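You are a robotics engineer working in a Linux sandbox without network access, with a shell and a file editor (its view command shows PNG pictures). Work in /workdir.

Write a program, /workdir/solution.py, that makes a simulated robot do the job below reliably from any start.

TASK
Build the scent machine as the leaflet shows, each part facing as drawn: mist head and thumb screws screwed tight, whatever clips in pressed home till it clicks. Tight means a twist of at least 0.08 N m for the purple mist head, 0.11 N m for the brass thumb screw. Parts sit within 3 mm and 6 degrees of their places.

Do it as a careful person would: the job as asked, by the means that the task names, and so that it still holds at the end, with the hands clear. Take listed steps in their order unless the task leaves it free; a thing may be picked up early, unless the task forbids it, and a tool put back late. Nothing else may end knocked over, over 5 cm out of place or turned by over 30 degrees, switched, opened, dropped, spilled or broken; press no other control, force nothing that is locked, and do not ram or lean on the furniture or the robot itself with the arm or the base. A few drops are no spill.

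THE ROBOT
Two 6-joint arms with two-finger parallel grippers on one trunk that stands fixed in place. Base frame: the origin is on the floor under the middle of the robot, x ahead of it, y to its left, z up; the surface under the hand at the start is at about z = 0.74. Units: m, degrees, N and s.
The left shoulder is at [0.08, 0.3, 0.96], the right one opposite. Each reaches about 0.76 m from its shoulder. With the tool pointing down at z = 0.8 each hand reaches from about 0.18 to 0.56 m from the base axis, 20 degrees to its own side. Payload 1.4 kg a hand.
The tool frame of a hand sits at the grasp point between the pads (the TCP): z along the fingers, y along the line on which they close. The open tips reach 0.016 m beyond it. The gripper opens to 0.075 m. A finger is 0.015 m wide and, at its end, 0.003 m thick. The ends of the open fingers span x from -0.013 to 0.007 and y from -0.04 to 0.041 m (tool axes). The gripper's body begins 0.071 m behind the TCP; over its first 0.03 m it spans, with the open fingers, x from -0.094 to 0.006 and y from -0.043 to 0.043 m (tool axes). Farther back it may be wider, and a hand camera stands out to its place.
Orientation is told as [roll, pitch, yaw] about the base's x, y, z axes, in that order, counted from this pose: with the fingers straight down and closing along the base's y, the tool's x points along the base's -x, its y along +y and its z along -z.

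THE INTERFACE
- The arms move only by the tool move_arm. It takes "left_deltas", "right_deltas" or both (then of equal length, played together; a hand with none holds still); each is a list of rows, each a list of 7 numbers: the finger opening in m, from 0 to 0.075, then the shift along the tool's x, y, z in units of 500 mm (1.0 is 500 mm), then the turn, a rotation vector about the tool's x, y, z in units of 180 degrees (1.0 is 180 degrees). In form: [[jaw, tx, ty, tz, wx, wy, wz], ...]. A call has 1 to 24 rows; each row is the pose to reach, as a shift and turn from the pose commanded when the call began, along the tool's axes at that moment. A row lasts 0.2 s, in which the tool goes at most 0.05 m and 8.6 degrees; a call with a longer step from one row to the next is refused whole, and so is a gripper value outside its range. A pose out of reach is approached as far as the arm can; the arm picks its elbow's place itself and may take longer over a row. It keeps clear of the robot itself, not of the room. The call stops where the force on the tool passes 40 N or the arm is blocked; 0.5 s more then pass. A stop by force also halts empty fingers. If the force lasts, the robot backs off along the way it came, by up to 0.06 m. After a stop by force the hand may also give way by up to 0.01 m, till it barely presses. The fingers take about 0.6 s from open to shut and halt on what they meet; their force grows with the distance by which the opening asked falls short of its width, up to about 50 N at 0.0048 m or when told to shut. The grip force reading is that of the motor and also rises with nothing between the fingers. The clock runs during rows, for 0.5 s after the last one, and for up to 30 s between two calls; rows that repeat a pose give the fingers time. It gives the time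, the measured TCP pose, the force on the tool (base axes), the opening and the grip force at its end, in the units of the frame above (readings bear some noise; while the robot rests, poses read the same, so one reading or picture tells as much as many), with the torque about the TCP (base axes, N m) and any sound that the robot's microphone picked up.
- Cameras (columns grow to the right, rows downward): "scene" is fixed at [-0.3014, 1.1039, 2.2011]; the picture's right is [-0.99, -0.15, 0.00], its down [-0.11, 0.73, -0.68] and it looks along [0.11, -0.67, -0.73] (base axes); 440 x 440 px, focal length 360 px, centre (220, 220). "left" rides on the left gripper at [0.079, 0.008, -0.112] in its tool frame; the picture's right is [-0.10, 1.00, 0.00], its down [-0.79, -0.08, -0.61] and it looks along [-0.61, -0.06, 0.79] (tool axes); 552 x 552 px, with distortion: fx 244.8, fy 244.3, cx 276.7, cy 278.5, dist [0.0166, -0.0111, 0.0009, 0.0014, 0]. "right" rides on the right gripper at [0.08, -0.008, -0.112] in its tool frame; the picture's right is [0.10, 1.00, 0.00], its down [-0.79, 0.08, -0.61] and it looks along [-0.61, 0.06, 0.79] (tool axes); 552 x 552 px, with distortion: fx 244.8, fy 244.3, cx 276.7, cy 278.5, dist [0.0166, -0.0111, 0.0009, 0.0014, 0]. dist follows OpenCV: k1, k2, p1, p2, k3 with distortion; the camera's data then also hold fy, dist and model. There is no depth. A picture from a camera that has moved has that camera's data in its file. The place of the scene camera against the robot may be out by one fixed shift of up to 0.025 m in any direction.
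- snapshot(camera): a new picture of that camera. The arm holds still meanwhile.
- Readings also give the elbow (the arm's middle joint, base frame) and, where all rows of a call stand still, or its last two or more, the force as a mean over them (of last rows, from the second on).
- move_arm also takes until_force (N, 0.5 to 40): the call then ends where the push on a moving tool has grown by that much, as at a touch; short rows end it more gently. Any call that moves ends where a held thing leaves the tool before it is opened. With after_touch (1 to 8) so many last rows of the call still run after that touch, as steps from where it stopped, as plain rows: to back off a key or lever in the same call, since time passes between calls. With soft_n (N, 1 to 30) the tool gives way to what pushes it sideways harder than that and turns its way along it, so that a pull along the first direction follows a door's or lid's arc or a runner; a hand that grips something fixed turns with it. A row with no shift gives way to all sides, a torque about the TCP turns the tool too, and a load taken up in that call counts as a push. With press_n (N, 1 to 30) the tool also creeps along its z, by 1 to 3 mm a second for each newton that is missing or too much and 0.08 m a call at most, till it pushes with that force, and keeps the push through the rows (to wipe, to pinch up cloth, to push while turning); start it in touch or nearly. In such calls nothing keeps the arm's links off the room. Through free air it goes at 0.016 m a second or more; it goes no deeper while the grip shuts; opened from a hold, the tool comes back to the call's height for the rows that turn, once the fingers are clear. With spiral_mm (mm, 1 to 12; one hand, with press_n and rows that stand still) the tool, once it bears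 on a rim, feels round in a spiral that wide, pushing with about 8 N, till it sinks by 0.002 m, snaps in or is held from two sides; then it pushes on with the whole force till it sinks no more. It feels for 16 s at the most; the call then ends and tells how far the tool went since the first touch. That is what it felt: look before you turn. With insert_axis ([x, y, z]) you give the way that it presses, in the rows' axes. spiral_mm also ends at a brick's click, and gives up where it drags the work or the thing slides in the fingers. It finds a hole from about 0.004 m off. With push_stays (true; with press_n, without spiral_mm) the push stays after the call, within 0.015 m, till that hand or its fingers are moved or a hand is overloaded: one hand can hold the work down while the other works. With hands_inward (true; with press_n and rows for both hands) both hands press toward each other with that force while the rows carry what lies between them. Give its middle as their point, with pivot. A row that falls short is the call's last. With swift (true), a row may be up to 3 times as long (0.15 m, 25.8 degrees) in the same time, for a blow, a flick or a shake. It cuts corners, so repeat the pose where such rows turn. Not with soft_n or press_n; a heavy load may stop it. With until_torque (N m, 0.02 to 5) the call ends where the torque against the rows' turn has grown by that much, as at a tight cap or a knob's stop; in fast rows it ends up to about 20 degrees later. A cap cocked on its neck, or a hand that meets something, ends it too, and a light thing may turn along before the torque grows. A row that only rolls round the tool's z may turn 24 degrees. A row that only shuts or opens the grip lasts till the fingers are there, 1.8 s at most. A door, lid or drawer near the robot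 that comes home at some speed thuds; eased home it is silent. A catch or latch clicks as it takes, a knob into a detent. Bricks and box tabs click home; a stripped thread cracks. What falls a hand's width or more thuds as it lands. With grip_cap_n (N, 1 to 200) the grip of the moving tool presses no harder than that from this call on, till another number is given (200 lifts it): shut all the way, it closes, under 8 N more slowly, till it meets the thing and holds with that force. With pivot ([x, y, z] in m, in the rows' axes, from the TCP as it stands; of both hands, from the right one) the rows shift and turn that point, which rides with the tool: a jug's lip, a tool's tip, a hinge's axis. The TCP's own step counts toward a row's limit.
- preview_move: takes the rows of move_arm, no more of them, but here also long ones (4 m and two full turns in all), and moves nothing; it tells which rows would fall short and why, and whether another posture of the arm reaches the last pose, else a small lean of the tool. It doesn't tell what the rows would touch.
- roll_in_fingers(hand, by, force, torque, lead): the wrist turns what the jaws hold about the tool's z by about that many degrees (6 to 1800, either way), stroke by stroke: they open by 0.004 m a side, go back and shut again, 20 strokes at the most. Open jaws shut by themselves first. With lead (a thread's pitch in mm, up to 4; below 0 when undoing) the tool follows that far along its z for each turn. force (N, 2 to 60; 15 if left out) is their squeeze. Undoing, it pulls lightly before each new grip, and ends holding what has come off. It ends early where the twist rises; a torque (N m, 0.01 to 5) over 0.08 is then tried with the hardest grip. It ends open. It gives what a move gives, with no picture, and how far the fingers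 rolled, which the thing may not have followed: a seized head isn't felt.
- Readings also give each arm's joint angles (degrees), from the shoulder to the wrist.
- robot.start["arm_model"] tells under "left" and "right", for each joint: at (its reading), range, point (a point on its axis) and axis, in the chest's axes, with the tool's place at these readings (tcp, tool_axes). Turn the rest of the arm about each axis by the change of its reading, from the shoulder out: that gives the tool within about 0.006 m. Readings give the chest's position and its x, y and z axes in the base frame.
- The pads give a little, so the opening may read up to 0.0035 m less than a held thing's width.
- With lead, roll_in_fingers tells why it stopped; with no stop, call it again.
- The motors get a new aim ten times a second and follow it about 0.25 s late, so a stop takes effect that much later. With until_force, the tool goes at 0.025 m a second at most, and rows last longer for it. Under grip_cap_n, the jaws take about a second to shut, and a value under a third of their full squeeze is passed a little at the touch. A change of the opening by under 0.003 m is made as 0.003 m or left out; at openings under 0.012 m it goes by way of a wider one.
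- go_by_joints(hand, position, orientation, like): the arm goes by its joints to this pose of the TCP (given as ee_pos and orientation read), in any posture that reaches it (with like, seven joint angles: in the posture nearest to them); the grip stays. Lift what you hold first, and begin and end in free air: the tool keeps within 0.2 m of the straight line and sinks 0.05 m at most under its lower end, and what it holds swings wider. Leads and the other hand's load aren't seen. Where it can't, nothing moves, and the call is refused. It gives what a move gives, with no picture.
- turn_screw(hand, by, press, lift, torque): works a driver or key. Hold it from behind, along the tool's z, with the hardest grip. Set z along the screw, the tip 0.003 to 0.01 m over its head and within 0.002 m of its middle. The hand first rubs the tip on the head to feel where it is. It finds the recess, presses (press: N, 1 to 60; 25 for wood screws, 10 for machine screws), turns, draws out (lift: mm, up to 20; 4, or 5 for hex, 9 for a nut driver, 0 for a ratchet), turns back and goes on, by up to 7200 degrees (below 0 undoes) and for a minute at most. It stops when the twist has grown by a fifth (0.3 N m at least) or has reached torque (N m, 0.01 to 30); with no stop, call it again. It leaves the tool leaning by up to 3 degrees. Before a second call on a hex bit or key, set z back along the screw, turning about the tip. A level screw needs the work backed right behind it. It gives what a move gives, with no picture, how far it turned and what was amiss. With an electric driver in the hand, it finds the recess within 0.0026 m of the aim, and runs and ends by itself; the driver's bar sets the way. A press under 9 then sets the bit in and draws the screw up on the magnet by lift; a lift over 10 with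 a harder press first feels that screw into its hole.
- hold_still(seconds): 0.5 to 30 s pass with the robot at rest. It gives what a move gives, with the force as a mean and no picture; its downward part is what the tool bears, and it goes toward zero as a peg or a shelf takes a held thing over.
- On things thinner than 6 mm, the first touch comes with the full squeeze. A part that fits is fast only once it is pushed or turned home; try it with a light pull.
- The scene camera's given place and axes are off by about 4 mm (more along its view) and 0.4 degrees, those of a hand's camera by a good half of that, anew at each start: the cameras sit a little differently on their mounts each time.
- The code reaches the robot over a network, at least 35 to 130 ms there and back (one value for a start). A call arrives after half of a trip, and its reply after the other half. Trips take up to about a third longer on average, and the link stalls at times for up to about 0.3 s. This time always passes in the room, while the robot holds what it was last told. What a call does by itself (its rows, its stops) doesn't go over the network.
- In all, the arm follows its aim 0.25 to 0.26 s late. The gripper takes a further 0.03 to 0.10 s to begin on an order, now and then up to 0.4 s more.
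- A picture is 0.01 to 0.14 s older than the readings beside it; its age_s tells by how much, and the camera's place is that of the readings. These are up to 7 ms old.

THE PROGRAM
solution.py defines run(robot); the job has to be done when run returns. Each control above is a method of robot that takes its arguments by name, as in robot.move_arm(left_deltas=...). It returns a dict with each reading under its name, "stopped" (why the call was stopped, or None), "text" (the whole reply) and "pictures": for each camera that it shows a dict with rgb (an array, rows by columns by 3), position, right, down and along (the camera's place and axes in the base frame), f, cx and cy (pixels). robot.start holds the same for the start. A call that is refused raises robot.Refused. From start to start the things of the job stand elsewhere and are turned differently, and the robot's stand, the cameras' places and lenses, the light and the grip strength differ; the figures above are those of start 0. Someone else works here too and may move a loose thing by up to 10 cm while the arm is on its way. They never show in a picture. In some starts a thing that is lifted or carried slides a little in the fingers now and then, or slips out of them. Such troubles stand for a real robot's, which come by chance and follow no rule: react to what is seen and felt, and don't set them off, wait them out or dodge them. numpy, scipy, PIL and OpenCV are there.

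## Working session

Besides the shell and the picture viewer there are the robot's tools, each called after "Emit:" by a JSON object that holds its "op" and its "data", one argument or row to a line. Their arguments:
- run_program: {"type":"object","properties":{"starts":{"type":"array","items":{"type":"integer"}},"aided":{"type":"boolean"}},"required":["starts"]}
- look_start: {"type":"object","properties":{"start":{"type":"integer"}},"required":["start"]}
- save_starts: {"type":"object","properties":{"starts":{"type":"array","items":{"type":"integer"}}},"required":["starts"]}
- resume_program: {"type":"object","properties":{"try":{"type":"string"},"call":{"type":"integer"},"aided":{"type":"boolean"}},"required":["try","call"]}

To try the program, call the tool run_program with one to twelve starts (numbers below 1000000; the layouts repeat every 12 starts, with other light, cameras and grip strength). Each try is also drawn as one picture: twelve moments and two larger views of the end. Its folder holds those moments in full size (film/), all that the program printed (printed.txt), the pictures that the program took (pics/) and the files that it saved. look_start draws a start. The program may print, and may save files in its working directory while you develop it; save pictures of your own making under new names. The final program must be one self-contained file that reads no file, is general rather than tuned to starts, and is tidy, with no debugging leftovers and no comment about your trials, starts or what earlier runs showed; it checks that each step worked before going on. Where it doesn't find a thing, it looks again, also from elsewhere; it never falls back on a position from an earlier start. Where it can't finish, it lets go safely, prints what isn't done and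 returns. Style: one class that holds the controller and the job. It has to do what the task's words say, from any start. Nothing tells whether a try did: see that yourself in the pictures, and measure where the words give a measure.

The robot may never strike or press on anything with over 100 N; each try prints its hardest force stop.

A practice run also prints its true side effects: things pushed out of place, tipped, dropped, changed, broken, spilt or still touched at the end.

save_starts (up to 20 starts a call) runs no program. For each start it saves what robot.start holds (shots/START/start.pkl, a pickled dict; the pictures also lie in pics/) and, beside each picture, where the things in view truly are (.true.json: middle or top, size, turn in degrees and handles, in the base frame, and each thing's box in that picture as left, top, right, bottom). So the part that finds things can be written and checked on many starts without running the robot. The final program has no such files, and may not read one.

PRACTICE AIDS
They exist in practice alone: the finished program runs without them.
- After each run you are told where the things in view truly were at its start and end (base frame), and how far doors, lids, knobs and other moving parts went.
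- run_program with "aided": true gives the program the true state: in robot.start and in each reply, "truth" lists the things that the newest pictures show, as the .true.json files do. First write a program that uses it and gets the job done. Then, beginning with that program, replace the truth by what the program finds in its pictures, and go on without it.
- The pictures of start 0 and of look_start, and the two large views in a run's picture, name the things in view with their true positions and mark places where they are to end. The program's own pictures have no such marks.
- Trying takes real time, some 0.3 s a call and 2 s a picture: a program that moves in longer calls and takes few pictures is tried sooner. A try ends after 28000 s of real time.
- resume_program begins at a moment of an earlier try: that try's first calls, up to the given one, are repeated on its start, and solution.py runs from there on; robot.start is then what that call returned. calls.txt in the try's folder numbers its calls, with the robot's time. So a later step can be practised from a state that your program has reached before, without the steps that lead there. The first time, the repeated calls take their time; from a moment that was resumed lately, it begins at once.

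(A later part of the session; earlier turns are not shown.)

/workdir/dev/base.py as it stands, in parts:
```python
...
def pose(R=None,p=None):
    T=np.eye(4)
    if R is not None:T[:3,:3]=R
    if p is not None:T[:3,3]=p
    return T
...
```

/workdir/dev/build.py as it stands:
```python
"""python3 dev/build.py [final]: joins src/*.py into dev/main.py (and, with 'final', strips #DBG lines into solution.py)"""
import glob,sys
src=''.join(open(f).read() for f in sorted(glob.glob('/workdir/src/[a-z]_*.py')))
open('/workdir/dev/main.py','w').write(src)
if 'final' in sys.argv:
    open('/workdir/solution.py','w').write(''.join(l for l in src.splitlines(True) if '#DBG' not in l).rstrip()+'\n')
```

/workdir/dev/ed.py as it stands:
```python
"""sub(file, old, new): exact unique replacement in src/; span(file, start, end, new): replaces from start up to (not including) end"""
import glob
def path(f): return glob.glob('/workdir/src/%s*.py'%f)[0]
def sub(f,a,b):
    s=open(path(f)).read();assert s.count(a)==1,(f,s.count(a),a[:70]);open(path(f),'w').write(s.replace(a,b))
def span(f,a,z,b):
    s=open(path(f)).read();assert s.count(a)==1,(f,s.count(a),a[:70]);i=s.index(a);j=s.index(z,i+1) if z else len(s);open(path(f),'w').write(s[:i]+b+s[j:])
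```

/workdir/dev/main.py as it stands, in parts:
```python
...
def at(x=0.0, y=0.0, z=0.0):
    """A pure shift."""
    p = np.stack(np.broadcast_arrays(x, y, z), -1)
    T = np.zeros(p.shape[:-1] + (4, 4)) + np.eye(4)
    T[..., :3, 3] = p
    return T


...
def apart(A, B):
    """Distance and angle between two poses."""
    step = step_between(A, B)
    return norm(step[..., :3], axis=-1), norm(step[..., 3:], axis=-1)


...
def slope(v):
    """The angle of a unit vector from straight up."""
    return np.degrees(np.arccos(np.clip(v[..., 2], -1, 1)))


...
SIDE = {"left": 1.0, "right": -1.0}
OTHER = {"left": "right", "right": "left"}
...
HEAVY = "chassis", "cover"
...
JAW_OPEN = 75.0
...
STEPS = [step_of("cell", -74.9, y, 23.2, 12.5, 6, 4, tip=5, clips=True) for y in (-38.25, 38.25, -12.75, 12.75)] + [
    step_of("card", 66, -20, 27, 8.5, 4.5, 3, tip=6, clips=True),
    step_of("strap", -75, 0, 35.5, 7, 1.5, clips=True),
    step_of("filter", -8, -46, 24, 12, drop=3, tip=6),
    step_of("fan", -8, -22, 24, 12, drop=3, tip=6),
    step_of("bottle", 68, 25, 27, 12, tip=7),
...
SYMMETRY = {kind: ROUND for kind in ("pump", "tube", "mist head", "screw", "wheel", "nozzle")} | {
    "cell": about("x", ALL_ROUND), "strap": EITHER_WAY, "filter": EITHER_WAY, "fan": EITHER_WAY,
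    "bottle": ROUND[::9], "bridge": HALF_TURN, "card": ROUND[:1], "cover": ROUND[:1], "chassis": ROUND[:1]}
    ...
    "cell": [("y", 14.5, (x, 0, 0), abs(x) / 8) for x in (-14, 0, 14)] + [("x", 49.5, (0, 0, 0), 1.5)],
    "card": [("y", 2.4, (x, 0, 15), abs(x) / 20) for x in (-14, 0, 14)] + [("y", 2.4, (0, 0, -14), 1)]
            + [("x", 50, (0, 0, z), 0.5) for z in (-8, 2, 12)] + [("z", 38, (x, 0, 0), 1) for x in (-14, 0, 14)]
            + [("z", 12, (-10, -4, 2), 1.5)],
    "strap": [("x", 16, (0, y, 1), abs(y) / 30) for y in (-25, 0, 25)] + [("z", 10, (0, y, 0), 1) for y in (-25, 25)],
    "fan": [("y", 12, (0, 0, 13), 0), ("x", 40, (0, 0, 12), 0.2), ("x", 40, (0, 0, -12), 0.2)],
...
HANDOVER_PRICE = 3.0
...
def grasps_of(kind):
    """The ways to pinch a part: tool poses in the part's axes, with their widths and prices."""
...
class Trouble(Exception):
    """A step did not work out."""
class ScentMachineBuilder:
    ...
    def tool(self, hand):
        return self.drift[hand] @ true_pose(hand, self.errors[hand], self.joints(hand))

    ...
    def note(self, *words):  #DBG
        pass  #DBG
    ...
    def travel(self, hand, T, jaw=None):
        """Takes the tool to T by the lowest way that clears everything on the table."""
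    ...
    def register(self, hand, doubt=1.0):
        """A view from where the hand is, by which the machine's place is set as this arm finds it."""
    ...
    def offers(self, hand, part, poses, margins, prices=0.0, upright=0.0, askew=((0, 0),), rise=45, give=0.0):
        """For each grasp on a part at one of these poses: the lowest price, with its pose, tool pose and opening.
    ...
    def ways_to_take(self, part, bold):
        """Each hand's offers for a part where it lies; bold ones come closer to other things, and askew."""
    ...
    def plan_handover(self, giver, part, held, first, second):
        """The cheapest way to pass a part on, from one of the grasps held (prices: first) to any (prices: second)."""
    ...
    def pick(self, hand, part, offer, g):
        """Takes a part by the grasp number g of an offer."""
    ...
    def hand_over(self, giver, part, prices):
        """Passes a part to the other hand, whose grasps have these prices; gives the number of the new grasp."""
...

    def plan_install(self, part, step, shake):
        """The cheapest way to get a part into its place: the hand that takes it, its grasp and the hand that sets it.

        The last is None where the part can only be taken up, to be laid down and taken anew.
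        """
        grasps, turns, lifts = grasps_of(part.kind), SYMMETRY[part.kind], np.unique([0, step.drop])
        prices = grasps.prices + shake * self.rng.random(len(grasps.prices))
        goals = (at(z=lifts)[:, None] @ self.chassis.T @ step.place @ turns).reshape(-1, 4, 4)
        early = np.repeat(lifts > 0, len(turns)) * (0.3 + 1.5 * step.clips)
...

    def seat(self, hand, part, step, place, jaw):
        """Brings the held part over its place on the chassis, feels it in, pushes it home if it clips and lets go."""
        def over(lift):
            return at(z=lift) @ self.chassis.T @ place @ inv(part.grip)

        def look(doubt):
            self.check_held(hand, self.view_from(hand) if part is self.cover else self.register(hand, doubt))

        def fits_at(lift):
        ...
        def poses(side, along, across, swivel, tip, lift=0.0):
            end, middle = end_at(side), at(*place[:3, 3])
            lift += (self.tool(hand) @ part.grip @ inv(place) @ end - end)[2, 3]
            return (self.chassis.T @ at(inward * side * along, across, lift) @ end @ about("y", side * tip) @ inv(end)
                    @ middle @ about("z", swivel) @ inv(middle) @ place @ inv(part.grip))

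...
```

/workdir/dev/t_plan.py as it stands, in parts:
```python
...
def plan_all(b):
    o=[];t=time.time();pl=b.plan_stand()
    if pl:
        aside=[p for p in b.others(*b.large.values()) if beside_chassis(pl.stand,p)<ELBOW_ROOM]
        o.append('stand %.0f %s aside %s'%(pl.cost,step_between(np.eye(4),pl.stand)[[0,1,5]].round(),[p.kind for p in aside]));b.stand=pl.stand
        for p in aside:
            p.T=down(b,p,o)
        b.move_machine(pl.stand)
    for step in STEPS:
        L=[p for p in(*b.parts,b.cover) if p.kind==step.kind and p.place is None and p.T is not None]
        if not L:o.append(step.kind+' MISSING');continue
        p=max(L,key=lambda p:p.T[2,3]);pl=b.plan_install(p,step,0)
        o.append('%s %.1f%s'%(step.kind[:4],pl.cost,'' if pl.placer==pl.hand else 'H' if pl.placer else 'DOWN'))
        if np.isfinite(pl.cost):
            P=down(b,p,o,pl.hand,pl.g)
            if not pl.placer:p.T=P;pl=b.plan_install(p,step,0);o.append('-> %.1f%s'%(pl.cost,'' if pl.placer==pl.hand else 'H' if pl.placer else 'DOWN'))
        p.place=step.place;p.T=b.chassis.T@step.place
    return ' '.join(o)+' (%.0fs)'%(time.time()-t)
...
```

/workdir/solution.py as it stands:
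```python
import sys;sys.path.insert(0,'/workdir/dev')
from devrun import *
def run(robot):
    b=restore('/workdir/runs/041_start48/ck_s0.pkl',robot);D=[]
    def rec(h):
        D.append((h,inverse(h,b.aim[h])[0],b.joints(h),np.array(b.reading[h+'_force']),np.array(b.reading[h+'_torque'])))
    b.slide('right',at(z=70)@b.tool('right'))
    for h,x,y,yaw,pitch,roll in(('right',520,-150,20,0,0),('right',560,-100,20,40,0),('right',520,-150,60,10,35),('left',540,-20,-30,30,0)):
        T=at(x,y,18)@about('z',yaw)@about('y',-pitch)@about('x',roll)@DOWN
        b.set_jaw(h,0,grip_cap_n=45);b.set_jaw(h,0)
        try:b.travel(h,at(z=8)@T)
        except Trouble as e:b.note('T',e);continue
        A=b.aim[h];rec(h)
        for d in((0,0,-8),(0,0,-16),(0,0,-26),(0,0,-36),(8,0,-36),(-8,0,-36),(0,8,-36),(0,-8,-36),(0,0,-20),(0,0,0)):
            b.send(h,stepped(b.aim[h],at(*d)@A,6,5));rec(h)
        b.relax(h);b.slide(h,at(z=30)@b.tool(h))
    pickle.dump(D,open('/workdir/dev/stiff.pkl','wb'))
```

```bash
cd /workdir; cat > /tmp/e3.py <<'EOF'
import sys;sys.path.insert(0,'/workdir/dev')
from ed import *
span('r','    def plan_install(self','    def seat(self','''    def plan_return(self, hand, part, first, prices, last):
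        """The cheapest way to turn a part by passing it to the other hand and back: its cost, first grasp and passes."""
        grasps, between, untried = grasps_of(part.kind), prices + np.inf, prices.copy()
        for _ in range(6):
            back = self.plan_handover(OTHER[hand], part, grasps, untried, last)
            if back:
                between[back.first] = back.cost
                untried[np.add(*apart(grasps.poses, grasps.poses[back.first])) < 14] = np.inf
        out = self.plan_handover(hand, part, grasps, first, between)
        return (out.cost + 2 * HANDOVER_PRICE, hand, out.first, [between, last]) if out else (np.inf, hand, 0, None)

    def plan_install(self, part, step, shake):
        """The cheapest way to get a part into its place: the hand that takes it, its grasp, and the passes.

        Each pass to the other hand is given by the prices of that hand's grasps. The passes are
        None where the part can only be taken up, to be laid down and taken anew.
        """
        def cheapest():
            return min(plans, key=lambda plan: plan[0])

        grasps, turns, lifts = grasps_of(part.kind), SYMMETRY[part.kind], np.unique([0, step.drop])
        prices = grasps.prices + shake * self.rng.random(len(grasps.prices))
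        goals = (at(z=lifts)[:, None] @ self.chassis.T @ step.place @ turns).reshape(-1, 4, 4)
        early = np.repeat(lifts > 0, len(turns)) * (0.3 + 1.5 * step.clips)
        there = {hand: self.offers(hand, part, goals, [(4, 0), (2, 0.5)], early, 1 + 10 * step.twist, rise=step.rim + 38)
                 for hand in SIDE}
        last = {hand: prices + there[hand].cost for hand in SIDE}
        for bold in (False, True):
            here, plans = self.ways_to_take(part, bold), []
            first = {hand: prices + here[hand].cost for hand in SIDE}
            for hand in SIDE:
                direct = first[hand] + there[hand].cost
                plans += [(direct.min(), hand, direct.argmin(), []), (first[hand].min() + 20, hand, first[hand].argmin(), None)]
            for hand in SIDE if part.kind not in HEAVY else ():
                if first[hand].min() + last[OTHER[hand]].min() + HANDOVER_PRICE < cheapest()[0]:
                    passing = self.plan_handover(hand, part, grasps, first[hand], last[OTHER[hand]])
                    if passing:
                        plans.append((passing.cost + HANDOVER_PRICE, hand, passing.first, [last[OTHER[hand]]]))
                if first[hand].min() + last[hand].min() + 3 * HANDOVER_PRICE < cheapest()[0]:
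                    plans.append(self.plan_return(hand, part, first[hand], prices, last[hand]))
            cost, hand, g, passes = cheapest()
            if cost < 8:
                break
        self.note("plan", part.kind, cost, "bold" * bold, hand, passes and len(passes), grasps.widths[g], grasps.poses[g][:3, 3], "tilts", slope(-here[hand].tool[g][:3, 2]), slope(-there[hand].tool[g][:3, 2]), "z", there[hand].pose[g][2, 3], [round(p[0], 1) for p in plans])  #DBG
        return SimpleNamespace(cost=cost, hand=hand, g=g, passes=passes, here=here[hand], there=there, stand=self.chassis.T)

    def install(self, part, step, shake):
        """Picks a part up, passes it from hand to hand if need be, and lowers it into its place."""
        plan = self.plan_install(part, step, shake)
        hand, g = plan.hand, plan.g
        if not np.isfinite(plan.cost):
            raise Trouble("there is no way to take the " + part.kind)
        if part is self.cover and plan.passes is not None:
            self.travel(hand, at(z=45) @ plan.there[hand].tool[g], JAW_OPEN)
            self.register(hand, 5)
            self.register(hand)
        self.pick(hand, part, plan.here, g)
        if plan.passes is None:
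            raise Trouble("the %s has to be taken in another way" % part.kind)
        for prices in plan.passes:
            g, hand = self.hand_over(hand, part, prices), OTHER[hand]
        place = inv(plan.stand) @ plan.there[hand].pose[g]
        place[2, 3] = step.place[2, 3]
        self.seat(hand, part, step, place, plan.there[hand].jaw[g])

''')
span('f','    "card": [("y", 2.4','    "strap": [','''    "card": [("x", 50, (0, 0, z), 0) for z in (-10, 1, 12)] + [("z", 38, (x, 0, 0), 0.5) for x in (-16, 0, 16)]
            + [("z", 12, (-10, -4, 2), 1.5)],
''')
s=open('/workdir/dev/t_plan.py').read()
s=s.replace("'' if pl.placer==pl.hand else 'H' if pl.placer else 'DOWN'","'DOWN' if pl.passes is None else 'H'*len(pl.passes)").replace("if not pl.placer:","if pl.passes is None:")
s=s.replace("    for step in STEPS:\n","    for step in STEPS:\n        if os.environ.get('K'):b.note=(lambda *w:print(fmt(w))) if step.kind in os.environ['K'] else (lambda *w:None)\n")
open('/workdir/dev/t_plan.py','w').write(s)
EOF
python3 /tmp/e3.py && python3 dev/build.py; cd dev; (K=cell,card python3 t_plan.py 36 38 39 40 41 49 > /tmp/a.txt 2>&1 & K=card python3 t_plan.py 42 43 44 45 46 47 > /tmp/b.txt 2>&1; wait); cat /tmp/a.txt /tmp/b.txt | cut -c1-170
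```

```text
plan cell 6.25  left [] 14.50 [ 12.5   0.  -13. ] tilts 1.81 0.00 z 27.20 [6.3, 21.2, inf, inf]
plan cell 8.19 bold right [] 14.50 [-12.5   0.  -13. ] tilts 11.76 0.00 z 27.20 [9.7, 20.4, 8.2, 21.3]
plan cell 2.17  left [] 14.50 [ -3.73   0.   -12.54] tilts 10.65 14.11 z 23.20 [2.2, 21.3, inf, inf]
plan cell 4.36  left [] 14.50 [ -5.86   0.   -11.7 ] tilts 21.15 20.00 z 23.20 [4.4, 22.5, inf, inf]
plan card 20.41 bold right None 50 [ 0.  11.   2.5] tilts 4.82 90.00 z 27.00 [inf, inf, inf, 20.4, inf]
plan card 20.40 bold right None 50 [ 0.  11.  -8.5] tilts 0.00 90.00 z 27.00 [inf, inf, inf, 20.4, inf]
36 stand 15 [ 390. -100.  -90.] aside [] cell 6.3 cell 8.2 cell 2.2 cell 4.4 card 20.4DOWN -> 20.4DOWN stra 4.9 filt 0.0 fan 0.7 bott 1.2 pump 2.5 tube 3.8 brid 0.7 mist 
plan cell 6.25  left [] 14.50 [ 12.5   0.  -13. ] tilts 0.06 0.00 z 27.20 [6.3, 20.4, inf, inf]
plan cell 7.45  left [] 14.50 [-14.78   0.   -13.06] tilts 14.46 10.00 z 27.20 [7.5, 21.9, inf, inf]
plan cell 4.50  left [] 14.50 [ -3.73   0.   -12.54] tilts 13.15 14.11 z 23.20 [4.5, 22.4, inf, inf]
plan cell 10.29 bold left [] 14.50 [-9.51  0.   -8.99] tilts 40.62 40.00 z 27.20 [10.3, 25.8, inf, inf]
plan card 4.88  right 1 38 [ 1.5 -7.   0. ] tilts 3.75 90.00 z 27.00 [inf, 21.2, inf, 20.6, 6.6, 4.9]
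38 stand 77 [450.  30. -90.] aside [] cell 6.3 cell 7.5 cell 4.5 cell 10.3 card 4.9H [down card 10.8 [ 594. -252.   15.]] stra 3.6 filt 0.3 fan 1.4 bott 1.2 pump 1.7 tube
plan cell 6.27  left [] 14.50 [ 12.5   0.  -13. ] tilts 6.21 0.00 z 27.20 [6.3, 20.4, inf, 23.4]
plan cell 9.78 bold left [] 14.50 [ -1.5   0.  -13. ] tilts 14.23 40.00 z 27.20 [9.8, 24.3, inf, inf]
plan cell 5.34  left [] 14.50 [ -5.86   0.   -11.7 ] tilts 20.14 20.00 z 23.20 [5.3, 23.7, inf, inf]
plan cell 6.31  left 1 49.50 [ 0.    9.82 -5.17] tilts 4.63 110.00 z 23.20 [inf, 20.4, inf, inf, 6.3]
plan card 20.92 bold right None 38 [-21.17   9.82  -0.  ] tilts 5.52 90.00 z 27.00 [inf, inf, inf, 20.9, inf]
plan card 20.45 bold right None 50 [ 0.   10.57 15.39] tilts 10.00 80.00 z 27.00 [inf, inf, inf, 20.4, inf]
39 stand 16 [ 400. -100.  -90.] aside [] cell 6.3 cell 9.8 cell 5.3 cell 6.3H card 20.9DOWN -> 20.4DOWN stra 3.6 filt 0.0 fan 10.7H bott 0.8 pump 3.1 tube 0.3 brid 3.0 mi
plan cell 6.26  left [] 14.50 [ 12.5   0.  -13. ] tilts 5.28 0.00 z 27.20 [6.3, 20.4, inf, inf]
plan cell 6.89  right [] 14.50 [-10.27   0.   -12.54] tilts 27.35 10.00 z 27.20 [inf, 22.2, 6.9, 23.3]
plan cell 1.41  left [] 14.50 [ -1.5   0.  -11. ] tilts 3.34 0.00 z 23.20 [1.4, 20.4, 2.4, 21.5]
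plan cell 6.90 bold left [] 14.50 [ -5.86   0.   -11.7 ] tilts 22.78 20.00 z 23.20 [6.9, 23.8, inf, inf]
plan card 20.90 bold right None 50 [ 0.   10.57  8.61] tilts 2.16 100.00 z 27.00 [inf, inf, inf, 20.9, inf]
plan card 20.40 bold right None 50 [ 0.  11.  -8.5] tilts 0.00 90.00 z 27.00 [inf, inf, inf, 20.4, inf]
40 stand 30 [420. -90. -90.] aside [] cell 6.3 cell 6.9 cell 1.4 cell 6.9 card 20.9DOWN -> 20.4DOWN stra 4.1 filt 0.0 fan MISSING bott 0.1 pump 3.1 tube 0.3 brid 5.9 mist
plan cell 8.13 bold left [] 14.50 [ 12.5   0.  -13. ] tilts 2.29 0.00 z 27.20 [8.1, 20.4, 12.8, 29.4]
plan cell 8.57 bold left [] 14.50 [ -1.5   0.  -13. ] tilts 34.69 40.00 z 27.20 [8.6, 20.4, 9.4, 21.0]
plan cell 6.80  left 1 49.50 [ 0.   11.09  0.43] tilts 3.00 80.00 z 23.20 [inf, 20.9, inf, inf, 6.8]
plan cell 3.04  left [] 14.50 [ -5.86   0.   -11.7 ] tilts 20.00 20.00 z 23.20 [3.0, 20.4, inf, inf]
plan card 22.32 bold right None 38 [ 1.5 11.  -0. ] tilts 15.28 90.00 z 27.00 [inf, inf, inf, 22.3, inf]
plan card 20.45 bold right None 50 [ 0.   10.57  4.39] tilts 10.00 80.00 z 27.00 [inf, inf, inf, 20.4, inf]
41 stand 56 [430. -70. -90.] aside ['cell'] cell 8.1 cell 8.6 cell 6.8H cell 3.0 card 22.3DOWN -> 20.4DOWN stra 4.1 filt 0.0 fan 1.4 bott 1.2 pump 4.2 tube 1.1 brid 0.7 m
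plan cell 13.74 bold left 1 49.50 [ 0.   10.51  7.8 ] tilts 34.97 60.00 z 23.20 [inf, 22.7, inf, inf, 13.7]
plan cell 6.88  left [] 14.50 [ -1.5   0.  -13. ] tilts 20.28 40.00 z 27.20 [6.9, 20.5, inf, inf]
plan cell 1.40  left [] 14.50 [ -1.5   0.  -11. ] tilts 0.00 0.00 z 23.20 [1.4, 20.4, inf, inf]
plan cell 5.39  left [] 14.50 [ -5.86   0.   -11.7 ] tilts 22.54 20.00 z 23.20 [5.4, 22.2, inf, 22.6]
plan card 14.56 bold right 2 50 [ 0.   10.92 19.21] tilts 22.42 50.00 z 27.00 [inf, inf, inf, 21.9, 14.6]
49 stand 60 [440. -70. -90.] aside ['cell'] cell 13.7H cell 6.9 cell 1.4 cell 5.4 card 14.6HH stra 6.3 filt 0.0 fan 0.6 bott 0.1 pump 0.6 tube 2.7 brid 1.4 mist 4.9 cove 
plan card 6.30  right 1 50 [ 0.  11.  -8.5] tilts 2.97 90.00 z 27.00 [inf, 22.5, inf, 22.4, 8.1, 6.3]
42 stand 51 [440. 110. -90.] aside ['strap'] cell 7.9 cell 6.3 cell 3.7 cell 3.1 card 6.3H stra 2.0 filt 0.8 fan 2.1 bott 2.0 pump 2.5 tube 1.1 brid 8.8 mist 4.6H cove 2.
plan card 7.64  right 1 50 [  0.    10.57 -13.39] tilts 10.32 100.00 z 27.00 [inf, inf, inf, 22.4, 7.6]
43 stand 61 [440.  20. -90.] aside ['cell'] cell 8.1 cell 9.8 cell 4.3 cell 3.0 card 7.6H stra 4.9 filt 3.8H [down filter 9.9 [ 460. -146.   20.]] fan 2.8 bott 2.0 pump 3
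plan card 6.20  right 1 38 [ 3.73 12.54 -0.  ] tilts 24.79 90.00 z 27.00 [inf, 20.9, inf, 20.6, inf, 6.2]
44 stand 38 [430.  90. -90.] aside [] cell 6.3 cell 7.6 cell 1.9 cell 6.9 card 6.2H stra 4.1 [down strap inf [638. 136.   5.]] filt 0.5 fan 1.4 bott 1.2 pump 2.0 tube 0.6
plan card 26.19 bold right None 50 [0.   5.92 2.61] tilts 42.99 140.00 z 27.00 [inf, inf, inf, 26.2, inf]
plan card 20.84 bold right None 50 [  0.     8.78 -16.8 ] tilts 30.00 120.00 z 27.00 [inf, inf, inf, 20.8, inf]
45 stand 40 [430. -80. -90.] aside [] cell 6.3 cell 8.1 cell 4.3 cell 6.1 card 26.2DOWN -> 20.8DOWN stra 5.0 filt 0.0 fan 3.0 bott 0.1 pump 3.1 tube 0.3 brid 1.5 mist 7.1
plan card 11.09 bold left 1 50 [ 0.   10.51 -6.8 ] tilts 48.41 120.00 z 27.00 [inf, 26.2, inf, 20.4, 11.1, inf]
46 stand 20 [400. -90. -90.] aside [] cell 10.1 cell 10.4 cell 4.1 cell 4.1 card 11.1H stra 4.1 filt 0.0 fan 0.6 bott 0.1 pump 0.6 tube 1.9 brid 2.0 mist 5.9H cove 2.5 sc
plan card 15.61 bold right 1 38 [ 1.5 13.  -0. ] tilts 18.94 90.00 z 27.00 [inf, 24.3, inf, 21.2, inf, 15.6, inf]
47 stand 38 [430.  40. -90.] aside [] cell 6.3 cell 6.7 cell 6.1 cell 6.7 card 15.6H stra 4.1 [down strap inf [630. 152.   5.]] filt 0.1 fan 6.9H bott 1.9 pump 1.8 tube 0
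```

```bash
cd /workdir; ls; wc -l src/*.py; ls runs | tail -20
```

```text
dev
pics
runs
shots
solution.py
src
start0
   292 src/a_geom.py
    97 src/b_shapes.py
   118 src/c_vision.py
   242 src/d_search.py
   119 src/e_plan.py
   102 src/f_grasp.py
    70 src/m_class.py
   277 src/n_see.py
   162 src/o_move.py
   147 src/p_survey.py
   372 src/q_handle.py
   384 src/r_job.py
  2382 total
035_start36
036_start36
037_start36
038_start36
039_start42
039_start43
039_start44
039_start45
039_start46
039_start47
040_start42
041_start48
041_start49
041_start50
041_start51
041_start52
041_start53
042_start48
043_start48
044_start48
```

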